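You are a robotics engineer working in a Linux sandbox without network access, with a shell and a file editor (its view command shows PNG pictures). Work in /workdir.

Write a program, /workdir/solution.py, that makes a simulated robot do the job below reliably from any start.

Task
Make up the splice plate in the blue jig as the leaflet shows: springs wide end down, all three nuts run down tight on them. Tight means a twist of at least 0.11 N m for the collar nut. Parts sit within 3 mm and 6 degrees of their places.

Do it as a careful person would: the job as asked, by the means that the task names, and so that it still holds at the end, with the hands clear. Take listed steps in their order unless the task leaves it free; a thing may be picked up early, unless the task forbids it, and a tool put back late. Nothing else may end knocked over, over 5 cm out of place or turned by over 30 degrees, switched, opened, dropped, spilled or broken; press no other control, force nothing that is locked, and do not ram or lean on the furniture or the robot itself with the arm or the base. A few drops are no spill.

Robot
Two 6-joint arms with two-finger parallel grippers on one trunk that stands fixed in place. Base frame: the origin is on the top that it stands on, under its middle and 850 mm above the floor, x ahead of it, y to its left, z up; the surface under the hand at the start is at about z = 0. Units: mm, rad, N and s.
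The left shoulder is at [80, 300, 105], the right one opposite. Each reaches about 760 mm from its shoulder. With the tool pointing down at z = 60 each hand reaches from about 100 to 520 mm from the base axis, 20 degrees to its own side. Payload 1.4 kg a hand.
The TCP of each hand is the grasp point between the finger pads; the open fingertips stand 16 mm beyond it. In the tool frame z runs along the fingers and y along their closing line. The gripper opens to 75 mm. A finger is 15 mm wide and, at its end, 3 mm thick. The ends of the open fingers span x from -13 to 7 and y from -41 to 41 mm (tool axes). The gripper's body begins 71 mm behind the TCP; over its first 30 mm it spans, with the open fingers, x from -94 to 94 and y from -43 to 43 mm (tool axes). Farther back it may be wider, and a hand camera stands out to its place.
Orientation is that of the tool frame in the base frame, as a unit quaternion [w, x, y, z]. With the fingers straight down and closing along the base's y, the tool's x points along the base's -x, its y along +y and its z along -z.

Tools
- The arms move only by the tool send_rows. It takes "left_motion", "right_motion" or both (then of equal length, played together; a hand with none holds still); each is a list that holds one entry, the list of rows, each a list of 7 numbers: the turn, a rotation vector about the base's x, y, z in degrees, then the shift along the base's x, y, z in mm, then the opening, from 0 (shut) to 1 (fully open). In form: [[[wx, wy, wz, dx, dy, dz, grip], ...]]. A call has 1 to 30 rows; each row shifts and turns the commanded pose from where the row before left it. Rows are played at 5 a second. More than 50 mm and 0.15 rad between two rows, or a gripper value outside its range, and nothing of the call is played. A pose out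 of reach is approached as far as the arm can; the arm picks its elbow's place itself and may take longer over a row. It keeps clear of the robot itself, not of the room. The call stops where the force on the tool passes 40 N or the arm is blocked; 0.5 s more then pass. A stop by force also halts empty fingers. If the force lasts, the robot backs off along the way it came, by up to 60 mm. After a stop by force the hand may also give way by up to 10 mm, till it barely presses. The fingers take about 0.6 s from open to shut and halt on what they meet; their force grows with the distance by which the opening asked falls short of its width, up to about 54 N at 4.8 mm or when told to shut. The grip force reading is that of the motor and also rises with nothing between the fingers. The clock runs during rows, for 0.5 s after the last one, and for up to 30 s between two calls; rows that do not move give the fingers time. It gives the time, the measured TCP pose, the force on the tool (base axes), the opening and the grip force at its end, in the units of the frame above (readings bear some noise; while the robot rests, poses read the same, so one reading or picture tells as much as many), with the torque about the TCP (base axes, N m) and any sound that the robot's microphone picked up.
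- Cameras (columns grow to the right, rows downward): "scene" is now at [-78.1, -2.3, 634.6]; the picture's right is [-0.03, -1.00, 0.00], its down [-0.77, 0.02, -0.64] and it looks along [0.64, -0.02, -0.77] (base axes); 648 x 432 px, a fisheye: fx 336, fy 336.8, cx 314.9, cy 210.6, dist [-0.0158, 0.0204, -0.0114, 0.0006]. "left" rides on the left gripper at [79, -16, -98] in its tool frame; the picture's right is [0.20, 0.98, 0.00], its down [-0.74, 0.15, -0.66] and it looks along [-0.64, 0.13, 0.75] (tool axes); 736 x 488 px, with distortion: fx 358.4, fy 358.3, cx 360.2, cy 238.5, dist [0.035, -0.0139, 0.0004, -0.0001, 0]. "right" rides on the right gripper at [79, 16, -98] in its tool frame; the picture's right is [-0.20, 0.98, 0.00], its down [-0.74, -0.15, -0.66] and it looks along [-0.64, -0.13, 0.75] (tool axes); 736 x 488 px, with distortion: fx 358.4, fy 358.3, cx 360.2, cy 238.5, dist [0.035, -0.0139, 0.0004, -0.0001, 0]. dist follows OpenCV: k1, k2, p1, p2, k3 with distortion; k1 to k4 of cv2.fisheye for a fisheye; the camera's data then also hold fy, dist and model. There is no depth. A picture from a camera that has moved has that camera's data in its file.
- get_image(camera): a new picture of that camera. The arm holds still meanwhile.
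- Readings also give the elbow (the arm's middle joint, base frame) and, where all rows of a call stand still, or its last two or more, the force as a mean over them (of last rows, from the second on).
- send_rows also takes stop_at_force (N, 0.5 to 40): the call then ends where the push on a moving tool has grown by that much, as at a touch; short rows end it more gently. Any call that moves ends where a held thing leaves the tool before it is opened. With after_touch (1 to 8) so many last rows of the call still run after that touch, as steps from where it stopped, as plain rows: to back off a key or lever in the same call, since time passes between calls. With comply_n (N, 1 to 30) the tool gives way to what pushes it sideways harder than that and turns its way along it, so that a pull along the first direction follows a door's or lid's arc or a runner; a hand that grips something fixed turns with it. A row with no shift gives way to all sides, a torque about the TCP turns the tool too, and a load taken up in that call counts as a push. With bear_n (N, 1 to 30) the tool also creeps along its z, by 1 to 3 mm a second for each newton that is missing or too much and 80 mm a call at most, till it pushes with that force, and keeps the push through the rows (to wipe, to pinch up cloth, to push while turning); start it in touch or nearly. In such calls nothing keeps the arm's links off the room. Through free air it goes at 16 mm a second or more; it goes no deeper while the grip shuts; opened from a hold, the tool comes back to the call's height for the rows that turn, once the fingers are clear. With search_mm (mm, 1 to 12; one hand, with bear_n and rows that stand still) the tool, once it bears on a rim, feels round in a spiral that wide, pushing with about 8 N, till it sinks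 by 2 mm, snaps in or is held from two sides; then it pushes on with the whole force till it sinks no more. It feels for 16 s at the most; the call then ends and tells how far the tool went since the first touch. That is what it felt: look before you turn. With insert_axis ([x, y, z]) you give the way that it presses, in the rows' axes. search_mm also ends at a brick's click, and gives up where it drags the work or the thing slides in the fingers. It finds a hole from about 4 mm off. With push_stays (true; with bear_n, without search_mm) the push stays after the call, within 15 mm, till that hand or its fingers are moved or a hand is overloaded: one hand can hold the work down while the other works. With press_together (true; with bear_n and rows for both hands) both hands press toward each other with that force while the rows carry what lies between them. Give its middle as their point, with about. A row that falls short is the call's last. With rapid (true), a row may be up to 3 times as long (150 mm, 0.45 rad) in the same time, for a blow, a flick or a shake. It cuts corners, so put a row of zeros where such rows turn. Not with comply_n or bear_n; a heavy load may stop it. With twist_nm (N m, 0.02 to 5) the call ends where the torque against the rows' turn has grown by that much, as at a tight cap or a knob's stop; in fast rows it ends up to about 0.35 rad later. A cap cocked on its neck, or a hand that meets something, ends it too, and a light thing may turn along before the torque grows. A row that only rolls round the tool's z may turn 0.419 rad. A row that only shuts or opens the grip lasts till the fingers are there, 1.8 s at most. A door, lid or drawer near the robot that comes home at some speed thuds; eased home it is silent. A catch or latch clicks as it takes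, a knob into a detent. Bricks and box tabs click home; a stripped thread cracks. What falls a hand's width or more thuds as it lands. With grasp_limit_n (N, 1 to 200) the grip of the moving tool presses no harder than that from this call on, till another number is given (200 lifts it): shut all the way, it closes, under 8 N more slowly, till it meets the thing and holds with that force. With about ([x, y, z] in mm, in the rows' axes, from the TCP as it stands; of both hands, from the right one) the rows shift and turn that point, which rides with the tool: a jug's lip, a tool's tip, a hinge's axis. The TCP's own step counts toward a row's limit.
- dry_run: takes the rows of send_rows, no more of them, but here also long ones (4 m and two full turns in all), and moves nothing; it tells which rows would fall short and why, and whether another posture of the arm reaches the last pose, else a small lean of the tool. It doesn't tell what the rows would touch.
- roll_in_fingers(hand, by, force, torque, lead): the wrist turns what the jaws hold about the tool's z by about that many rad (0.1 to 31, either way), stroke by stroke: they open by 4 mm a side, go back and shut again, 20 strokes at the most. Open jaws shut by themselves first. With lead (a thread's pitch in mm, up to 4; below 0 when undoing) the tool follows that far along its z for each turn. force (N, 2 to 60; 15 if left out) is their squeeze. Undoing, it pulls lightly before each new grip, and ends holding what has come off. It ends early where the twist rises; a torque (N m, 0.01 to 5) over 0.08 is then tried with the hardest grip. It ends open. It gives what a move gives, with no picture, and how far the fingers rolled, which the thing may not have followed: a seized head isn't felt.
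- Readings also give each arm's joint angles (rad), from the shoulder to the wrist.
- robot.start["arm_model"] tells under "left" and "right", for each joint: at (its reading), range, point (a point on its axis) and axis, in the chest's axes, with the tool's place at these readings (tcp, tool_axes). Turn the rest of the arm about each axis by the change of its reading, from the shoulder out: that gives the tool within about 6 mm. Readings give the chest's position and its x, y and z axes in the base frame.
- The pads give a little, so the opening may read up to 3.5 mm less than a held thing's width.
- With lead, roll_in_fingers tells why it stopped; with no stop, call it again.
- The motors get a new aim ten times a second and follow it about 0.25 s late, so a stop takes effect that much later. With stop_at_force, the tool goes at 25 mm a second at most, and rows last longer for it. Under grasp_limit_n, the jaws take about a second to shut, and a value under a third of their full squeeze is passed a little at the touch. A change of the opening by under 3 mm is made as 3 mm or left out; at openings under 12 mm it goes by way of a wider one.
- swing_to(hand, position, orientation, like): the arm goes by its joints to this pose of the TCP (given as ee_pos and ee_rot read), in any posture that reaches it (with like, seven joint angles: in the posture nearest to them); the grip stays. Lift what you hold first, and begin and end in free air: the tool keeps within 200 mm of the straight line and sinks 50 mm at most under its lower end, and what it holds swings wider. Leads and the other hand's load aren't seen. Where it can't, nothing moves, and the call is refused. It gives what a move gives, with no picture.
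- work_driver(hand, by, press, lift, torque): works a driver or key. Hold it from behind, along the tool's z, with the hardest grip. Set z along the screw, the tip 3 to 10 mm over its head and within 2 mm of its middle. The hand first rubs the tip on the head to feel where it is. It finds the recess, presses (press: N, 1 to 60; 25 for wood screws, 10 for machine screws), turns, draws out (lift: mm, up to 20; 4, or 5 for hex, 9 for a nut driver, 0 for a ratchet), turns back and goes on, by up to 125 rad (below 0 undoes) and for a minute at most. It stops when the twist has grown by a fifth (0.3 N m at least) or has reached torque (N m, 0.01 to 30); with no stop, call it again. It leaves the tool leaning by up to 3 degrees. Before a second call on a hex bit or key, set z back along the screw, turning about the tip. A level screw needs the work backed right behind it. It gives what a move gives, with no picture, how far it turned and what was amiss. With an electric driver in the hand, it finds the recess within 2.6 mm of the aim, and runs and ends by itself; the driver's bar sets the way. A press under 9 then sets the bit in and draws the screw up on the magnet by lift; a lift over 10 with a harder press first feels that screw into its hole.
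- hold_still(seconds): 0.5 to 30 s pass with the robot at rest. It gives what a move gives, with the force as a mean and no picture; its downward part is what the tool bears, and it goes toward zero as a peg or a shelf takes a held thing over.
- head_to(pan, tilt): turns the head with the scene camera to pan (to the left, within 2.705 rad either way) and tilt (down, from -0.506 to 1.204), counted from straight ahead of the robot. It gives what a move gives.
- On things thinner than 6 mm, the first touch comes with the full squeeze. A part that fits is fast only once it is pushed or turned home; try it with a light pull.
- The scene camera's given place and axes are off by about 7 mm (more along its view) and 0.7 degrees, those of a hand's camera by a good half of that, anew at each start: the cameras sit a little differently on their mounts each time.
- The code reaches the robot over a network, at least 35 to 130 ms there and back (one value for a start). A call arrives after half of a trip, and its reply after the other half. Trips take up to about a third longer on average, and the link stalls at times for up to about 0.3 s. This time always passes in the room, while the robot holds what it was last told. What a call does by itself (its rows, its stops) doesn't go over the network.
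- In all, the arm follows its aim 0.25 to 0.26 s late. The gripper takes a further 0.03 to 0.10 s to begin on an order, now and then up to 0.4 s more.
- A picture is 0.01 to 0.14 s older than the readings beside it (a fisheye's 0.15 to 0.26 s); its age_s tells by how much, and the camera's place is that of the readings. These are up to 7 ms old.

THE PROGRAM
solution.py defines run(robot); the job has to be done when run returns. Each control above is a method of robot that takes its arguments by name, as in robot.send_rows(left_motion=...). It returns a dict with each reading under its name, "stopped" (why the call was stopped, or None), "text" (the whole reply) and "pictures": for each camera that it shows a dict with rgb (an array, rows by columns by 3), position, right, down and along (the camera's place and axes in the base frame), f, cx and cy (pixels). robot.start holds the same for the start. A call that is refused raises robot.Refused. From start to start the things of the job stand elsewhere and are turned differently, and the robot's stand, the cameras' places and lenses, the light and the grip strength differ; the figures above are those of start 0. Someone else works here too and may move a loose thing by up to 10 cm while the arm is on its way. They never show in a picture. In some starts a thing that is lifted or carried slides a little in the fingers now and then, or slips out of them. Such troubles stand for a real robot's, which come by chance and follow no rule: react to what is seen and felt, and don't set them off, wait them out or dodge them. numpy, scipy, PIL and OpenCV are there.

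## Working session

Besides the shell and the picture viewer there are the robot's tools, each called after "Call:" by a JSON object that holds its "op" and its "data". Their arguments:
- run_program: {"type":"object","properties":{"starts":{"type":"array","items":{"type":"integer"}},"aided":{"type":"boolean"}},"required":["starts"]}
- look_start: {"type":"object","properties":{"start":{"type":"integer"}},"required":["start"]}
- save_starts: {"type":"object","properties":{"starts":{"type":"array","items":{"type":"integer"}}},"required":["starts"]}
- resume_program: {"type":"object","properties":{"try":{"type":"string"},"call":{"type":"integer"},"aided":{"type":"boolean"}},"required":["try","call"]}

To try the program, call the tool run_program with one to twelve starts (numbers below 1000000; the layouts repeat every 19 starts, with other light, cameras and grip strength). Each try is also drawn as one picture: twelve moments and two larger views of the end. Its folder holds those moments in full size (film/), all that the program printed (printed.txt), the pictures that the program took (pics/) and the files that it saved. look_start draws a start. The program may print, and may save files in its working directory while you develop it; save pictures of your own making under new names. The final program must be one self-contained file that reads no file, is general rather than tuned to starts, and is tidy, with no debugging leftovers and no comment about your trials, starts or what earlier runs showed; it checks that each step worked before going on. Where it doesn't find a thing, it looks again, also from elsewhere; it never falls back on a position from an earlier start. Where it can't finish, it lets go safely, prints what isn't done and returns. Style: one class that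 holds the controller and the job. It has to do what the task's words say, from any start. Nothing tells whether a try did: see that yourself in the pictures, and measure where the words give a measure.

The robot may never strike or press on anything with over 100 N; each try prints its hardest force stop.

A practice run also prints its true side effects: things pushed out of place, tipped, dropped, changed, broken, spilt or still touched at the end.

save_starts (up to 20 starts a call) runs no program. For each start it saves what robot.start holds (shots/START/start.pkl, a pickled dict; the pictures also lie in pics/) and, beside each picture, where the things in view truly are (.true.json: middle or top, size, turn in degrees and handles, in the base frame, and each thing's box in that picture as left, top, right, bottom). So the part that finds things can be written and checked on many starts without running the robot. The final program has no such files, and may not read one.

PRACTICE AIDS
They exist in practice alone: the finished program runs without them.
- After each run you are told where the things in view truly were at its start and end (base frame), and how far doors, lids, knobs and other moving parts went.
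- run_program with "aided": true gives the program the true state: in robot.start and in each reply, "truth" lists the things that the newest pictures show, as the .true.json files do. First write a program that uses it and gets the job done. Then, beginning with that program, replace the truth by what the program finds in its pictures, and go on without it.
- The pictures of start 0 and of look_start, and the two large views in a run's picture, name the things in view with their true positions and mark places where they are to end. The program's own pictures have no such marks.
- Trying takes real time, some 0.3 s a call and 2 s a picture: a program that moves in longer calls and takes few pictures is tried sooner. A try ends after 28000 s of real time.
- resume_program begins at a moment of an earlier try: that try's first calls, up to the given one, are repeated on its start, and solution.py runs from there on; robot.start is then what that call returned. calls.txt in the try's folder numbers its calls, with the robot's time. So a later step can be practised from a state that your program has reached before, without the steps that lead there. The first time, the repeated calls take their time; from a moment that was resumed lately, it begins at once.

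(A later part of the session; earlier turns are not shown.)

```bash
cd /workdir; cat src/50_job.py src/55_motion.py src/60_plan.py
```

```text
# ------------------------------------------------------------------------------------------ job

class SpliceJob:
    """Drives both arms through the leaflet's steps, checking each with the hand cameras."""

    def __init__(self, robot):
        self.robot = robot
        self.troubles = (RuntimeError, ValueError, cv2.error, robot.Refused)
        self.reading = robot.start
        self.stand = np.eye(4)
        self.state = np.zeros(3 + 2 * len(ERROR_SIGMAS))
        self.covariance = np.diag(np.r_[12.0, 12.0, 2.0, ERROR_SIGMAS, ERROR_SIGMAS] ** 2)
        self.arms = []
        for index, side in enumerate(('left', 'right')):
            first = 3 + index * len(ERROR_SIGMAS)
            arm = SimpleNamespace(side=side, base=np.array(robot.start['arm_model'][side]['point'][0][:2]),
                                  errors=slice(first, first + len(ERROR_SIGMAS)), trim=np.eye(4), grip=1.0,
                                  calibrated=False, held=None, parked=False, last_view=pose_of(EZ * 999))
            arm.mount = inverse(self.read_pose(arm)) @ camera_pose(robot.start['pictures'][side])
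            self.arms.append(arm)
        self.loose, self.fitted, self.vacated, self.lost_at, self.turning = [], [], [], {}, None
        self.unseen, self.tried, self.touch_ups, self.reviewed = dict.fromkeys(SWINGS, LOOKOUTS), [], Counter(), set()

    # ------------------------------------------------------------------ readings and calibration

    def read_pose(self, arm):
        w, x, y, z = self.reading[f'{arm.side}_ee_rot']
        return pose_of(self.reading[f'{arm.side}_ee_pos'], Rotation.from_quat([x, y, z, w]).as_matrix())

    def opening(self, arm):
        return self.reading[f'{arm.side}_width']

    def footing(self, state):
        """The robot's base frame within the jig's frame."""
        return pose_of((*state[:2], 0), spin(2, np.radians(state[2]))) @ self.stand

    def modelled(self, arm, joints, state):
        errors = state[arm.errors]
        true = tool_pose(arm.base, joints + joint_errors(joints, errors))
        return self.footing(state) @ true @ pose_of(errors[10:])

    def tool(self, arm):
        """Where the tool truly is."""
        return arm.trim @ self.modelled(arm, joints_for(arm.base, self.read_pose(arm)), self.state)

    def joints_at(self, arm, pose):
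        """The joint readings at which the tool truly has this pose."""
        errors = self.state[arm.errors]
        true = joints_for(arm.base, inverse(arm.trim @ self.footing(self.state)) @ pose @ pose_of(-errors[10:]))
        return true - joint_errors(true - joint_errors(true, errors), errors)

    def look(self, arm):
        """Takes a picture with the hand's camera and corrects the arm's model by what is fixed in it."""
        picture = self.robot.get_image(camera=arm.side)['pictures'][arm.side]
        arm.trim = np.eye(4)
        view = make_view(picture, arm.mount)
        self.mask_gripper(view, self.opening(arm))
        view.arm = arm
        self.register(view)
        arm.last_view = view.tool
        return view

    @staticmethod
    def mask_gripper(view, opening):
        """Marks what the gripper hides in a view whose pose is still that in the tool frame."""
        rail = [(x, y, z) for x in (10, -95) for y in (-opening / 2 - 26, opening / 2 + 26) for z in (-57, -68)]
        solids = [finger_corners(opening, side)[:, i:i + 2].reshape(-1, 3)
                  for side in (-1, 1) for i in range(len(FINGER_Z) - 1)]
        for corners in solids + [rail]:
            cv2.fillConvexPoly(view.clear, cv2.convexHull(project(view, corners).round().astype(np.int32)), 0)
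        view.clear = cv2.erode(view.clear, np.ones((9, 9), np.uint8))

    def calibrate_mount(self, arm, pictures):
        """Finds how the camera sits on the hand from pictures of the open fingers; tells whether it did."""
        edges = finger_edges(self.opening(arm))
        views = [make_view(picture, arm.mount) for picture in pictures]
        grain = cv2.GaussianBlur(np.mean([view.grain for view in views], 0), (0, 0), 1.2)
        right, down, along = arm.mount[:3, :3].T
        found = [(match, shift + depth * along) for depth in np.arange(-32, 32.1, 2) for match, shift in best_shifts(
            views[0], placed(pose_of(depth * along), edges), shift_grid(15, 0.5, (right, down)), grain)]
        fingers = pose_of(max(found, key=lambda best: best[0])[1])
        fingers = fit_pose(views, lambda view, pose: placed(pose, edges), fingers, fingers,
                           spread(5, 5, 5, 0.3, 0.3, 0.3), (4, 3, 2, 2, 2))
        if min(max(support(view, half)[0] for view in views) for half in np.split(placed(fingers, edges), 2)) < 0.55:
            return False
        arm.mount = inverse(fingers) @ arm.mount
        return True

    def register(self, view):
        """Sets the view's pose by the jig and the board in it: one Kalman update of the arm's model."""
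        arm = view.arm
        joints = joints_for(arm.base, self.read_pose(arm))
        expected = self.modelled(arm, joints, self.state)
        slopes = np.zeros((6, len(self.state)))
        for index in [0, 1, 2, *range(arm.errors.start, arm.errors.stop)]:
            changed = self.modelled(arm, joints, self.state + 0.01 * np.eye(len(self.state))[index])
            slopes[:, index] = step_between(expected, changed) / 0.01
        doubt = slopes @ self.covariance @ slopes.T + np.diag(np.square([1.0, 1.0, 1.0, 0.3, 0.3, 0.3]))
        stiffness = np.linalg.inv(doubt)
        view.pose = expected @ arm.mount
        eye, solid = view.pose[:3, 3], self.screen(arm, expected)
        board = unhidden(board_edges(), eye, solid, 300)
        border, fine = unhidden(blue_edges(eye), eye, solid, 60), unhidden(jig_edges(eye), eye, solid, 60)
        marks = np.vstack([fine, board, *self.bolt_marks(view, expected)])
        blue, green = blueness(view), greenness(view)
        widest = np.clip(4 * np.sqrt(np.trace(doubt[:3, :3])), 20, 60)
        tool = expected
        for reach in [*np.geomspace(widest, 5, 2 + int(widest / 10)), 4, 4, 3, 2, 2]:
            sets = [(border, blue), (board, green)] if reach > 4 else [(marks, None)]
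            found = [find_edges(view, edges, reach, shade) for edges, shade in sets]
            found = [(points, distance, -gradient) for points, distance, gradient in found]
            step, information = solve_step(found, tool[:3, 3], stiffness, step_between(expected, tool), reach / 2.5)
            tool = nudged(tool, step)
            view.pose = tool @ arm.mount
        view.anchored = support(view, fine)[0] > 0.4
        if arm.calibrated or view.anchored:
            gain = self.covariance @ slopes.T
            self.state = self.state + gain @ stiffness @ step_between(expected, tool)
            self.covariance -= gain @ information @ np.linalg.inv(np.eye(6) + doubt @ information) @ gain.T
            arm.trim = tool @ inverse(self.modelled(arm, joints, self.state))
        view.tool = self.tool(arm)
        view.pose = view.tool @ arm.mount
        view.opening = self.opening(arm)

    def bolt_marks(self, view, tool):
        """The edges of the fitted bolts above the washers: marks near the work when the plate hides the jig."""
        for bolt in self.fitted:
            if bolt.kind is BOLT and bolt.place != self.turning:
                pose = pose_of((0, bolt.place, BOLT.seat), turn(EZ, 90))
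                edges = part_edges(view, BOLT, pose, self.screen(view.arm, tool, bolt))
                yield edges[edges[:, 2] > SPRING.seat + 4]

    def screen(self, arm, tool, but=None):
        """The solid of all that is known to hide things from a hand's camera."""
        things = [(thing.kind, thing.pose) for thing in self.fitted if thing is not but]
        if arm.held and arm.held is not but:
            things.append((arm.held.kind, tool @ arm.held.pose))

        def solid(points):
            return np.min([jig_solid(points), leaflet_solid(points) - 4]
                          + [kind.solid(apply(inverse(pose), points)) - 1 for kind, pose in things], 0)
        return solid

    # ------------------------------------------------------------------------------------ motion

    def play(self, arm, steps, **options):
        """Plays steps of the tool in the base frame; tells whether they all ran before a twist ended them."""
        rows = [[*map(float, step[3:]), *map(float, step[:3]), float(arm.grip)] for step in steps]
        for first in range(0, len(rows), 30):
            self.reading = self.robot.send_rows(**{f'{arm.side}_motion': [rows[first:first + 30]]}, **options)
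            stopped = self.reading['stopped']
            if arm.held and (self.opening(arm) < arm.held.width - 6 or 'left the tool' in (stopped or '')):
                name, arm.held = arm.held.kind.name, None
                self.lost_at[name] = self.tool(arm)[:3, 3]
                raise RuntimeError(f'the {name} slipped out of the fingers')
            if stopped and 'twist_nm' in options and ('twist' in stopped or 'torque' in stopped):
                return False
            if stopped:
                raise RuntimeError(f'the {arm.side} arm was stopped: {stopped}')
        return True

    def step_to(self, arm, pose):
        return step_between(self.read_pose(arm), tool_pose(arm.base, self.joints_at(arm, pose)))

    def glide(self, arm, pose, pace=20.0, rest=0):
        """Moves the tool straight to a pose, by pace mm a row."""
        step = self.step_to(arm, pose)
        count = int(max(np.linalg.norm(step[:3]) / pace, np.linalg.norm(step[3:]) / min(pace / 2, 8))) + 1
        self.play(arm, [step / count] * count + [STILL] * rest)

    def settle(self, arm, pose, within=0.7, tries=5):
        """Works off what friction and sag leave between the tool and a pose."""
        for _ in range(tries):
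            step = self.step_to(arm, pose)
            miss = max(np.linalg.norm(step[:3] * [1, 1, 0.6]), 1.5 * np.linalg.norm(step[3:]))
            if miss < within:
                break
            if miss > 8:
                self.glide(arm, pose, 8, rest=1)
            else:
                self.play(arm, [step * max(0.55, 1 - 1 / miss), STILL])

    def sweep(self, arm, *poses):
        """Moves through poses with all joints turning evenly."""
        joints, path = joints_for(arm.base, self.read_pose(arm)), []
        for pose in poses:
            goal = self.joints_at(arm, pose)
            path += [tool_pose(arm.base, joints + share * (goal - joints)) for share in np.linspace(0, 1, 61)]
            joints = goal
        steps, last = [], path[0]
        for pose in path:
            step = step_between(last, pose)
            if np.linalg.norm(step[:3]) > 25 or np.linalg.norm(step[3:]) > 4.5 or pose is path[-1]:
                steps.append(step)
                last = pose
        self.play(arm, steps + [STILL])

    def set_opening(self, arm, width, **options):
        arm.grip = np.clip(width / FULL_OPENING, 0, 1)
        self.play(arm, [STILL] * 3, **options)

    def push(self, arm, way):
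        """The force with which the tool presses along a way."""
        return -way @ self.footing(self.state)[:3, :3] @ self.reading[f'{arm.side}_wrist_force']

    def advance(self, arm, goal, way=-EZ, gate=None, free=0.0, press=False):
        """Feels the tool along a way to a pose, and tells how many mm short of it it was stopped.

        The line is held until the gate, that many mm before the goal; from there the parts guide it.
        The strides are longer while more than free mm are left. The push is let off unless it is to press.
        """
        lag, waits, least, heading = 0.0, 0, np.inf, np.r_[way @ self.footing(self.state)[:3, :3], 0, 0, 0]
        left = (goal[:3, 3] - self.tool(arm)[:3, 3]) @ way
        while left > 0.6:
            aside = 0.55 * self.step_to(arm, shifted(goal, -left * way))
            ahead = max(min(STRIDE, 0.85 * left), min(8.0, 0.7 * (left - free)) if free else 0)
            if gate is not None and left - ahead < gate:
                if left > gate - 0.7 and np.linalg.norm(aside[:3]) > 0.35 and waits < 4:
                    ahead, waits = max(0.0, left - gate - 0.5), waits + 1
                elif left < gate - 3:
                    aside *= 0.3
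            self.play(arm, [aside + ahead * heading])
            now = (goal[:3, 3] - self.tool(arm)[:3, 3]) @ way
            lag, left, least = max(0.0, lag + ahead - (left - now)), now, min(least + 0.5, self.push(arm, way))
            if lag > MOST_LAG or (self.push(arm, way) > least + TOUCH and lag > 1):
                if not press:
                    self.play(arm, [-0.8 * lag * heading])
                break
        return left

    def roll(self, arm, start, degrees, pace, sink=0.0, **options):
        """Turns the tool from a pose about the upright through its TCP; tells whether it got all the way."""
        path = [tool_pose(arm.base, self.joints_at(arm, nudged(start, share * np.r_[0, 0, -sink, 0, 0, degrees])))
                for share in np.linspace(0, 1, 2 + int(abs(degrees) / pace))]
        return self.play(arm, [step_between(*pair) for pair in zip(path, path[1:])] + [STILL], **options)

    # ---------------------------------------------------------------------------------- planning

    def fixed_room(self, points):
        """How near points come to the leaflet, the jig, the wooden rests, the bench's clutter or the robot."""
        robot = [tube(points - self.base_of(arm), 52, -99, 0, 170) for arm in self.arms]
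        return np.min([leaflet_solid(points) - 7, jig_solid(points) - 0.5, rests_solid(points) - 1,
                       clutter_solid(points), *robot])

    def parts_about(self, but):
        """Points on all the parts but one."""
        return np.vstack([EZ * -999] + [points_on(thing) for thing in without(self.loose + self.fitted, but)])

    def ground(self, points):
        """The solid of all that a part may lie on or against."""
        plates = [box(apply(inverse(thing.pose), points), 125, 24, -99, PLATE.height)
                  for thing in self.loose + self.fitted if thing.kind is PLATE]
        feet = [box(points - self.base_of(arm), 42, 105, -99, 99) for arm in self.arms]
        return np.min([fixtures_solid(points), leaflet_solid(points), clutter_solid(points), *plates, *feet], 0)

    def room(self, poses, opening, load=None, but=None):
        """The room that a hand and its load have at these poses, and their height over the board or bench."""
        cloud = np.array([apply(pose, self.outline(opening, load)) for pose in poses])
        spare, parts = self.fixed_room(cloud), self.parts_about(but)
        for pose in poses:
            near = apply(inverse(pose), parts[np.linalg.norm(parts - pose[:3, 3], axis=1) < 190])
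            spare = min(spare, hand_solid(near, opening).min(initial=99) - 1.5)
            if load:
                spare = min(spare, load.kind.solid(apply(inverse(load.pose), near)).min(initial=99))
        return spare, board_solid(cloud).min()

    def strain(self, arm, pose):
        """How awkward a pose is for the arm's joints; infinite beyond their limits."""
        joints = self.joints_at(arm, pose)
        slack = np.degrees(np.minimum(joints - JOINT_LOW, JOINT_HIGH - joints))
        if slack.min() < 0:
            return np.inf
        links = apply(self.footing(self.state), arm_points(arm.base, joints))
        if leaflet_solid(np.vstack([np.linspace(*links[:2], 6), links[2]])).min() < 48:
            return np.inf
        return np.clip(np.array([5, 5, 25, 4, 5, 12]) - slack, 0, None) @ [1, 1, 0.6, 1.5, 1, 0.5]

    def eased(self, arm, pose):
        """The pose, leant outward about the fingertips and drawn in, as far as the arm's joints demand."""
        for _ in range(12):
            joints = self.joints_at(arm, pose)
            outward, aside, _ = (self.footing(self.state)[:3, :3] @ spin(2, joints[0])).T
            excess = np.degrees(joints[3] - JOINT_HIGH[3]) + 1
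            if excess > 0.1:
                pose = backed(nudged(backed(pose, -FINGER_TIP), np.r_[0, 0, 0, -excess * aside]), FINGER_TIP)
            elif joints[2] < JOINT_LOW[2] + 0.03:
                pose = shifted(pose, -5 * outward)
            else:
                break
        return pose

    @staticmethod
    def outline(opening, load):
        """Points on a hand and on its load, in the tool frame."""
        return np.vstack([hand_points(round(opening))] + ([points_on(load)] if load else []))

    def free_way(self, arm, poses):
        """The least room on the way through these poses when the joints turn evenly."""
        joints = [self.joints_at(arm, pose) for pose in poses]
        way = [arm.trim @ self.modelled(arm, angles, self.state) for start, end in zip(joints, joints[1:])
               for angles in np.linspace(start, end, 3 + int(np.abs(end - start).max() / 0.05))[1:-1]]
        return min(self.room(way, max(self.opening(arm), arm.grip * FULL_OPENING), arm.held))

    def lifted(self, arm, pose):
        """The pose raised till the hand and its load pass over all that stands on the board."""
        bottom = apply(pose, self.outline(self.opening(arm), arm.held))[:, 2].min()
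        return self.eased(arm, shifted(pose, EZ * max(0.0, TRAVEL_HEIGHT - bottom)))

    def tucked(self, arm, pose):
        """A pose near the arm's own base, in the same direction and with the same roll."""
        joints = self.joints_at(arm, pose)
        return self.modelled(arm, np.r_[joints[0], TUCKED, joints[5]], self.state)

    def route(self, arm, goal):
        """Takes the hand to a pose in free air, round the leaflet if need be."""
        def ways_out(pose):
            high = self.lifted(arm, pose)
            back = shifted(high, EX * min(0.0, max(-130.0, 10 - high[0, 3])))
            return [[], [high], [high, back], [high, back, self.tucked(arm, back)], [high, self.tucked(arm, high)]]

        if gap(self.tool(arm), goal) > 80:
            arm.trim = np.eye(4)
        start, goal, best = self.tool(arm), self.eased(arm, goal), (-np.inf, None)
        needed = min(self.room([start, goal], self.opening(arm), arm.held))
        needed = min(12.0, needed - 0.2 * abs(needed))
        for way in sorted((out + back[::-1] for out, back in product(ways_out(start), ways_out(goal))), key=len):
            if best[0] < needed and all(self.strain(arm, pose) < np.inf for pose in way):
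                best = max(best, (self.free_way(arm, [start, *way, goal]), way), key=lambda found: found[0])
        if best[0] < min(0.0, needed) - 3:
            raise RuntimeError(f'there is no free way for the {arm.side} arm')
        self.sweep(arm, *best[1], goal)

    def park(self, arm):
        if not arm.parked:
            self.route(arm, self.modelled(arm, np.r_[np.sign(arm.base[1]) * 0.7, TUCKED, 0], self.state))
            arm.parked = True

    def travel(self, arm, goal):
        """Takes the hand to a pose in free air, with the other one out of its way."""
        self.park(*without(self.arms, arm))
        arm.parked = False
        self.route(arm, goal)

    def vantage(self, arm, point, distance, swing=0.0):
        """The cost and the pose of the best view of a point, turned by about swing from straight on."""
        aim = apply(arm.mount, distance * unit(np.array([0, -0.33, 1])))
        ahead = bearing(point - apply(self.footing(self.state), [*arm.base, 0]))
        best = (np.inf, None)
        for cost, yaw, lean in sorted((abs(yaw - swing) / 10 + abs(lean) / 3, yaw, lean)
                                      for yaw in range(-90, 91, 15) for lean in range(-20, 51, 10)):
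            if cost >= best[0]:
                break
            rotation = pointing(ahead + yaw, lean)
            pose = pose_of(point - rotation @ aim, rotation)
            cost += self.strain(arm, pose)
            sight = np.linspace(point, apply(pose, arm.mount[:3, 3]), 20)
            if cost < best[0] and leaflet_solid(sight).min() > 5:
                if apply(pose, hand_points(FULL_OPENING))[:, 2].min() > 75 and self.room([pose], FULL_OPENING)[0] > 12:
                    best = (cost, pose)
        return best

    # ------------------------------------------------------------------------------ getting ready

    def find_jig(self):
        """Draws both hands back and finds the jig with the head's camera."""
        for arm in self.arms:
            pose = self.read_pose(arm)
            joints = joints_for(arm.base, pose)
            self.glide(arm, shifted(pose, EX * min(0.0, 240 - pose[0, 3])), 30)
            self.sweep(arm, tool_pose(arm.base, np.r_[np.sign(arm.base[1]) * 0.7, TUCKED, joints[5]]))
            arm.parked = True
        best = (0.0, None)
        for pan in (0.2, 0.8, -0.5):
            self.reading = self.robot.head_to(pan=pan, tilt=0.9)
            self.reading = self.robot.hold_still(seconds=0.5)
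            picture = self.robot.get_image(camera='scene')['pictures']['scene']
            best = max(best, jig_in(make_view(picture, camera_pose(picture))), key=lambda found: found[0])
            if best[0] > 0.45:
                break
        if best[0] < 0.15:
            raise RuntimeError('the jig was not found')
        self.stand = inverse(best[1])

    def calibrate(self, arm):
        """Learns how the camera sits on the hand and how far the joints' readings are off."""
        pictures, mounted, good = [self.robot.start['pictures'][arm.side]], False, 0
        near = np.clip(self.base_of(arm)[1], -80, 80)
        for y, distance, swing in ((near / 2, 270, 0), (near, 230, 55), (near, 230, -55), (0, 240, 0), (near, 300, 25)):
            _, pose = self.vantage(arm, np.array([0, y, JIG_TOP]), distance, swing)
            if pose is not None and good < 3:
                if not mounted:
                    pictures.append(self.robot.get_image(camera=arm.side)['pictures'][arm.side])
                    mounted = self.calibrate_mount(arm, pictures)
                self.travel(arm, pose)
                good += self.look(arm).anchored
                arm.calibrated = mounted and good > 0

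    # ------------------------------------------------------------------------------ finding parts

    def missing(self, least_match):
        """The kinds of which not all parts are set in, or known with this match and likely to be real."""
        known = self.fitted + [thing for thing in self.loose if thing.match > least_match and promising(thing)]
        return [kind for kind in PARTS if sum(thing.kind is kind for thing in known) < kind.count]

    def note(self, thing):
        """Keeps a thing that was seen, unless something that is better known has its place."""
        if thing.match > FAINT and not any(clash(thing, other) for other in self.fitted):
            rivals = [other for other in self.loose if clash(thing, other)]
            if thing.match > best_of(rivals).match:
                denials = sum(np.linalg.norm(middle(thing.kind, thing.pose) - point) < 21 for point in self.vacated)
                thing.failures = max([denials] + [other.failures for other in rivals])
                self.loose = [other for other in self.loose if not clash(thing, other)] + [thing]

    def quiet(self, view, but=None):
        """The view without the fixtures and without the parts that are surely known, but for one."""
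        things = self.fitted + [thing for thing in without(self.loose, but) if thing.match > SURE]
        plates = [placed(thing.pose, plate_edges(EZ)) for thing in things if thing.kind is PLATE]
        return hushed(view, np.vstack([fixture_edges(), *plates]),
                      [thing for thing in things if thing.kind is not PLATE])

    def scan(self, view):
        """Notes the loose parts that a picture shows."""
        if PLATE in self.missing(0.7):
            self.note(find_plate(view))
        kinds, tried = without(self.missing(np.inf), PLATE), [EZ * 999]
        for _ in range(14):
            rest = self.quiet(view)
            spots = [spot for spot in busy_spots(rest) if np.linalg.norm(spot - tried, axis=1).min() > 18]
            if not spots:
                break
            tried.append(spots[0])
            thing = recognise(rest, spots[0], kinds, self.ground)
            shown = in_sight(view, project(view, points_on(thing))).mean() if thing.kind else 0
            if shown > (0.7 if thing.match > SURE else 0.93):
                self.note(thing)

    def inspect_point(self, point, distance, swing=0.0):
        """A picture of a point from the hand that sees it best, or None."""
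        views = [(*self.vantage(arm, point, distance, swing), arm) for arm in self.working()]
        _, pose, arm = min(views, key=lambda view: view[0] + 3 * view[2].parked)
        if pose is None:
            return None
        arm.grip = 1.0
        self.travel(arm, pose)
        return self.look(arm)

    def search(self, kinds, least_match, swings=SWINGS, near=None):
        """Looks over the board, or only near a point, until all of these kinds are known with this match."""
        for swing in swings:
            while len(self.unseen[swing]) and any(kind in kinds for kind in self.missing(least_match)):
                point, rest = self.unseen[swing][0], self.unseen[swing][1:]
                if near is not None and np.linalg.norm((point - near)[:2]) > 110:
                    break
                view = self.inspect_point(point, 270, swing)
                self.unseen[swing] = rest[~well_seen(view, rest)] if view else rest
                if view:
                    self.scan(view)
```

```bash
cd /workdir; cat src/65_moves.py src/70_measure.py
```

```text
    # ---------------------------------------------------------------------------- choosing a move

    def awkwardness(self, arm, pose, opening, thing, give=0.0):
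        """The cost of having the hand at a pose by a thing; infinite where it lacks more room than give."""
        cost = self.strain(arm, pose)
        if cost == np.inf:
            return cost
        spare, ground = self.room([pose], opening, but=thing)
        lack = max(0.0, -spare, -ground - 3)
        return cost + 1.5 * max(0.0, 7 - spare) + max(0.0, -ground) + 10 * lack if lack <= give else np.inf

    def grips(self, thing, most_lean=180, give=0.0):
        """The grips that the arms can take on a loose thing, the easiest first."""
        kind, up, tilt, found = thing.kind, thing.pose[2, :3], lean_of(thing.pose), []
        level_line = bearing(up) if 8 < tilt < 172 else 0.0
        for way in kind.holds:
            down, depth = -EZ, way.depth
            if tilt > 60:
                down, depth = -up, min(depth, apply(thing.pose, EZ * way.level)[2] - lowest(kind, thing.pose) - 0.6)
            for yaw, lean in product(np.arange(0, 360, way.step) + level_line * (way.step < 20),
                                     [lean for lean in way.leans if abs(lean) <= most_lean]):
                rotation = pointing(yaw, lean)
                (_, across, along), (x, _, z) = up @ rotation, down @ rotation
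                if along > -0.55 or abs(across) > 0.33 or z < 0.3:
                    continue
                bite = min(way.bite, (depth - max(FINGER_NEAR * x, FINGER_FAR[-1] * x)) / z)
                pose = pose_of(EZ * way.level - rotation[:, 2] * (FINGER_TIP - bite), rotation)
                tool = thing.pose @ pose
                # Fingers that close across the plate would find no floor beside a washer that lies on it.
                if kind is WASHER and on_jig(thing) and abs(tool[1, 1]) < 0.9:
                    continue
                cost = way.cost + np.degrees(np.arccos(min(-along, 1))) / 5 + 25 * abs(across)
                cost += 6 * sum(np.linalg.norm(step_between(tool, other)) < 20 for other in self.tried)
                if tilt < 60:
                    # The camera sees a bolt's head best when the fingers close along it.
                    cost += abs(lean) / 12 + 5 * rotation[1, 1] ** 2 if kind is BOLT else abs(lean) / 4
                found += [SimpleNamespace(arm=arm, pose=pose, hold=way, lean=lean, give=give, taking=None,
                                          opening=way.width + spare, cost=cost + self.detour(arm, tool) + extra)
                          for arm, (spare, extra) in product(self.working(), ((19, 0), (11, 4)))]
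        return sorted(found, key=lambda grip: grip.cost)

    def detour(self, arm, pose):
        """The cost of turning a hand that is already near to this pose; the most for one that is not."""
        step = step_between(arm.last_view, pose)
        return 6.0 if np.linalg.norm(step[:3]) > 90 else min(6.0, np.linalg.norm(step[3:]) / 4)

    def best_move(self, thing, grips, goals_for):
        """Of the grips the one that is best both to take and to reach one of its goals with; or None."""
        best, onward = (np.inf, None), {}
        for grip in grips:
            if grip.cost >= best[0]:
                break
            if grip.taking is None:
                pose = thing.pose @ grip.pose
                grip.taking = self.strain(grip.arm, backed(pose, 25)) / 2
                if grip.taking < np.inf:
                    grip.taking += self.awkwardness(grip.arm, pose, grip.opening, thing, grip.give)
            key = (grip.arm.side, id(grip.hold), grip.lean, round(bearing(grip.pose[:3, 1])) % thing.kind.repeat)
            if grip.cost + grip.taking < best[0]:
                if key not in onward:
                    onward[key], _ = self.best_goal(grip.arm, thing, inverse(grip.pose), goals_for(grip),
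                                                    grip.hold.width + 11)
                best = min(best, (grip.cost + grip.taking + onward[key], grip), key=lambda found: found[0])
        return best[1] and SimpleNamespace(grip=best[1], goals_for=goals_for, direct=False)

    def best_goal(self, arm, thing, held, goals, opening):
        """Of the poses for a part that is held so, the cost of the best and that pose."""
        best = (np.inf, None)
        for cost, goal in goals:
            pose = goal @ inverse(held)
            if cost < best[0] and pose[2, 2] < -0.5:
                roll = self.joints_at(arm, pose)[5]
                cost += self.strain(arm, shifted(pose, EZ * 12)) / 2 + abs(roll + (1.6 if thing.kind is NUT else 0))
                if cost < best[0]:
                    cost += self.awkwardness(arm, pose, opening, thing)
                best = min(best, (cost, goal), key=lambda found: found[0])
        return best

    @staticmethod
    def seats(kind, place):
        """The like poses of a part as it enters its place, each with its cost."""
        height = max(kind.seat, kind.mouth - 20) + 3
        return [(0.0, pose_of((0, place, height), turn(EZ, yaw + 90))) for yaw in range(0, 360, kind.repeat)]

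    def direct_move(self, thing, place):
        """The best move that takes an upright thing straight to a place, or None."""
        kind = thing.kind
        arms = [self.nearest_arm(EY * place)] if kind is NUT else self.arms
        grips = [grip for grip in self.grips(thing, kind.most_lean)
                 if grip.hold.width == kind.holds[0].width and any(grip.arm is arm for arm in arms)]
        return self.best_move(thing, grips, lambda _: self.seats(kind, place))

    def relay_spots(self, thing, place):
        """Free points on the board from which a part can be taken straight to a place, each with its cost."""
        arm, now = self.nearest_arm(EY * place), thing.pose
        base, parts, spots = self.base_of(arm), np.vstack([self.parts_about(thing), *self.vacated[-3:]]), []
        for x, y in product((-66, -20, 30, 190), range(-390, 391, 30)):
            spot = np.array([x, y, BOARD_TOP])
            distance = np.linalg.norm(spot - now[:3, 3])
            spare = min(self.fixed_room(spot + shift_grid(20, 10) + [0, 0, 9]),
                        np.linalg.norm(parts[:, :2] - spot[:2], axis=1).min() - 30)
            if spare > 6 and np.linalg.norm(spot - base) > 170 and (distance > 25 or lean_of(now) > 8):
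                strain = self.strain(arm, pose_of(spot + [0, 0, 22], pointing(bearing(spot - base))))
                thing.pose = pose_of(spot)
                if strain < np.inf and self.direct_move(thing, place):
                    spots.append((strain + max(0.0, 25 - spare) / 2 + distance / 60, spot))
                thing.pose = now
        return sorted(spots, key=lambda spot: spot[0])

    def working(self):
        return [arm for arm in self.arms if arm.calibrated]

    def nearest_arm(self, point):
        return min(self.working(), key=lambda arm: np.linalg.norm(point - self.base_of(arm)))

    def base_of(self, arm):
        return apply(self.footing(self.state), [*arm.base, 0])

    def lay_goals(self, kind, grip, tilts, spots, headings=HEADINGS):
        """Poses on the spots for a gripped part, tilted about the fingers' closing line toward the headings."""
        goals, reaches = [], [np.linalg.norm(spot - self.base_of(grip.arm)) for _, spot in spots]
        near = [(cost + max(0.0, reach - 360) / 10, spot) for (cost, spot), reach in zip(spots, reaches) if reach < 470]
        for (cost, spot), tilt in product(sorted(near, key=lambda spot: spot[0])[:4], tilts):
            rotation = turn(EY, tilt) @ turn(EZ, 90 - bearing(grip.pose[:3, 1]))
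            drop = lowest(kind, pose_of((0, 0, 0), rotation))
            for heading in headings:
                pose = pose_of((0, 0, -drop), turn(EZ, heading + 180 * (tilt < 0)) @ rotation)
                goals.append((cost + abs(tilt) / 4, shifted(pose, spot - middle(kind, pose) * [1, 1, 0])))
        return sorted(goals, key=lambda goal: goal[0])

    def stand_up(self, thing, grips, spots):
        """The best move that leaves a thing upright on one of the spots, or None."""
        kind = thing.kind
        return self.best_move(thing, grips, partial(self.lay_goals, kind, tilts=kind.rights_from, spots=spots))

    def turn_over(self, thing, grips, spots):
        """A move that leaves a thing on its side, where and how it can then be stood up; or None."""
        kind, now, tilts = thing.kind, thing.pose, (thing.kind.side, -thing.kind.side)
        for spot, heading in product(spots[:12:2], range(0, 360, 45)):
            goals_for = partial(self.lay_goals, kind, tilts=tilts, spots=[spot], headings=[heading])
            move = self.best_move(thing, grips, goals_for)
            if move:
                thing.pose = goals_for(move.grip)[0][1]
                onward = self.stand_up(thing, self.grips(thing), spots)
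                thing.pose = now
                if onward and onward.grip.taking < 12:
                    return move
        return None

    def plan(self, thing, place):
        """The next move for a loose thing: into the jig if it can, else to where it lies better; or None."""
        kind = thing.kind
        move = (lean_of(thing.pose) < 8 or kind in (PLATE, WASHER)) and self.direct_move(thing, place)
        if move:
            move.direct = True
        if move or kind is PLATE:
            return move
        spots = self.relay_spots(thing, place)
        # Where there is no grip with room to spare, the fingers may feel their way until they touch.
        for give in (0.0, 2.0, 4.5, 7.0):
            grips = self.grips(thing, give=give)
            move = self.stand_up(thing, grips, spots) or (kind.side and self.turn_over(thing, grips, spots))
            if move:
                return move
        return None

    # --------------------------------------------------------------------------------- measuring

    @staticmethod
    def refit(view, thing, screen=None):
        """A loose thing fitted anew, near to where and how it was last seen."""
        kind, level = thing.kind, abs(thing.pose[2, 2]) > 0.99
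        poses = [pose_of(thing.pose[:3, 3], rotation) for family in kind.attitudes for rotation in family
                 if level and rotation[2, 2] * thing.pose[2, 2] > 0.98]
        poses = poses or [nudged(thing.pose, np.r_[0, 0, 0, 0, 0, yaw]) for yaw in (-4, 0, 4)]
        tilt = 0.7 if level else 4
        return best_fit(view, kind, poses, shift_grid(13, 1), (3, 3, 2, tilt, tilt, 15), screen)

    def locate(self, view, thing, doubt=False):
        """Measures a loose thing in a close picture that does not hide it; in doubt, also how it may lie otherwise."""
        kind, screen = thing.kind, self.screen(view.arm, view.tool)
        if shown_share(view, thing, screen) < 0.5 and not any(has_entered(thing, place) for place in POCKETS):
            return
        rest = view if kind is PLATE or on_jig(thing) else self.quiet(view, thing)
        best = self.refit(rest, thing, screen)
        enough = FAIR if on_jig(thing) else SURE if not doubt else 0.75 if lean_of(thing.pose) < 8 else np.inf
        if best.match < enough:
            other = (find_plate(view) if kind is PLATE else
                     recognise(self.quiet(view, thing), middle(kind, thing.pose), [kind], self.ground, 16))
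            best = other if other.match > max(FAINT, best.match - 0.04 * doubt) else best
        if best.match < FAINT and (best.match < TRACE or thing.match < FAIR or is_bare_board(view, best)):
            self.forget(thing)
            self.scan(view)
            raise RuntimeError(f'the {kind.name} is no longer where it was seen')
        same = np.linalg.norm(middle(kind, best.pose) - middle(kind, thing.pose)) < 8
        thing.pose, thing.match = best.pose, max(best.match, same * thing.match)
        # A thing that was misjudged from afar may be known twice.
        for other in without(self.loose, thing):
            if other.kind is kind and gap(other.pose, thing.pose) < 70 and shown_share(view, other, screen) > 0.8:
                if self.refit(hushed(view, fixture_edges(), [thing]), other, screen).match < TRACE:
                    self.loose = without(self.loose, other)

    def forget(self, thing):
        """Drops a thing from those that are known; if it was surely there, it is sought round that place."""
        self.loose = without(self.loose, thing)
        self.vacated.append(middle(thing.kind, thing.pose))
        if thing.match > FAIR:
            self.lost_at[thing.kind.name] = self.vacated[-1]

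    def check_load(self, view):
        """Measures how the held part lies in the fingers, in which it may have slid or swung."""
        arm, tool = view.arm, view.tool
        kind, pose = arm.held.kind, tool @ arm.held.pose
        bare = SimpleNamespace(**{**vars(view), 'clear': np.ones_like(view.clear)})
        others = self.screen(arm, tool, arm.held)

        def screen(points):
            return np.minimum(finger_solid(apply(inverse(tool), points), view.opening) - 0.8, others(points))

        across, pad = tool[:3, 1], backed(tool, 3 - FINGER_TIP)
        down = unit(-EZ + across[2] * across)
        axes = np.array([np.cross(across, down), across, down]).T
        sigmas = (2, 0.5, 1.5, 0.7, 2.5, 4 if kind in (BOLT, SPRING) else 0.7)
        depths, yaws = (range(-6, 31, 3), (-20, 0, 20)) if kind is BOLT else (range(-6, 10, 3), [0])
        best = refined(bare, kind, pose, sigmas, screen, axes)
        for slides, pitches, margin in ((depths if kind is BOLT else [0], [0], 0.04), (depths, [0], 0.1),
                                        (depths, [-4, 4] if kind is PLATE else [-30, -14, 14, 30], 0.14)):
            if margin < 0.1 or best.match < 0.38:
                starts = [nudged(pad, np.r_[slide * down, pitch * across]) @ inverse(pad) @ pose
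                          @ pose_of(rotation=turn(EZ, yaw)) for slide, pitch, yaw in product(slides, pitches, yaws)]
                other = best_fit(bare, kind, starts, shift_grid(5, 0.7, [axes[:, 0]]), sigmas, screen, axes)
                best = other if other.match > max(best.match + margin, FAINT) else best
        arm.held.match = best.match
        if best.match > TRACE:
            arm.held.pose = inverse(tool) @ best.pose

    def check_bolt(self, view, place):
        """Measures where the tip of the bolt at a place is, by what shows of it above the other parts."""
        bolt, *above = [thing for thing in self.fitted if thing.place == place or thing.kind is PLATE]
        top = max(thing.kind.seat + thing.kind.height for thing in above)
        others = self.screen(view.arm, view.tool, bolt)
        upright = pose_of((*bolt.pose[:2, 3], BOLT.seat), turn(EZ, 90))
        fit = refined(view, BOLT, upright, (1.2, 1.2, 0.3, 0.3, 0.3, 2),
                      lambda points: np.minimum(others(points), points[..., 2] - top - 1))
        if fit.match > 0.3:
            bolt.pose = fit.pose
        return apply(bolt.pose, EZ * BOLT.height)[:2]

    def check_seat(self, view, kind, place):
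        """The part of this kind as a picture shows it at a place: on its seat, or stuck on its way there."""
        screen = self.screen(view.arm, view.tool, self.fitted_at(kind, place))
        rotations = kind.attitudes[0] if kind in (SPRING, NUT) else [turn(EZ, 90)]
        heights = np.arange(kind.seat, NUT_DOWN - 1, -2.5) if kind is NUT else [kind.seat]
        poses = [pose_of((0, place, height), rotation) for height, rotation in product(heights, rotations)]
        sigmas = (2, 2, 1.5 if kind is NUT else 0.3, 0.7, 0.7, 15 if len(rotations) > 1 else 2)
        seated = best_fit(view, kind, poses, shift_grid(2 if kind in (BOLT, NUT) else 5, 0.7), sigmas, screen)
        if kind is not BOLT:
            return seated
        poses = [nudged(pose_of((0, place, height), turn(EZ, 90)), np.r_[0, 0, 0, turn_step])
                 for height, turn_step in product((FRAME_TOP - 4, FRAME_TOP), shift_grid(20, 10))]
        stuck = best_fit(view, kind, poses, shift_grid(4, 1), (2, 2, 1, 4, 4, 6), screen)
        return stuck if stuck.match > seated.match + 0.06 else seated

    def inspect_place(self, kind, place, *views):
        """The part of this kind at a place, by these pictures and by as many more from other sides as it takes."""
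        sights = [self.check_seat(view, kind, place) for view in views]
        for swing, end in zip(SWINGS[::-1], (105, -105, 0)):
            if sum(sight.match > FAIR for sight in sights) < kind.sights:
                view = self.inspect_point(np.array([0, place + end * (kind is PLATE), kind.seat + 10]), 190, swing)
                if view:
                    sights.append(self.check_seat(view, kind, place))
        return merged(sights)
```

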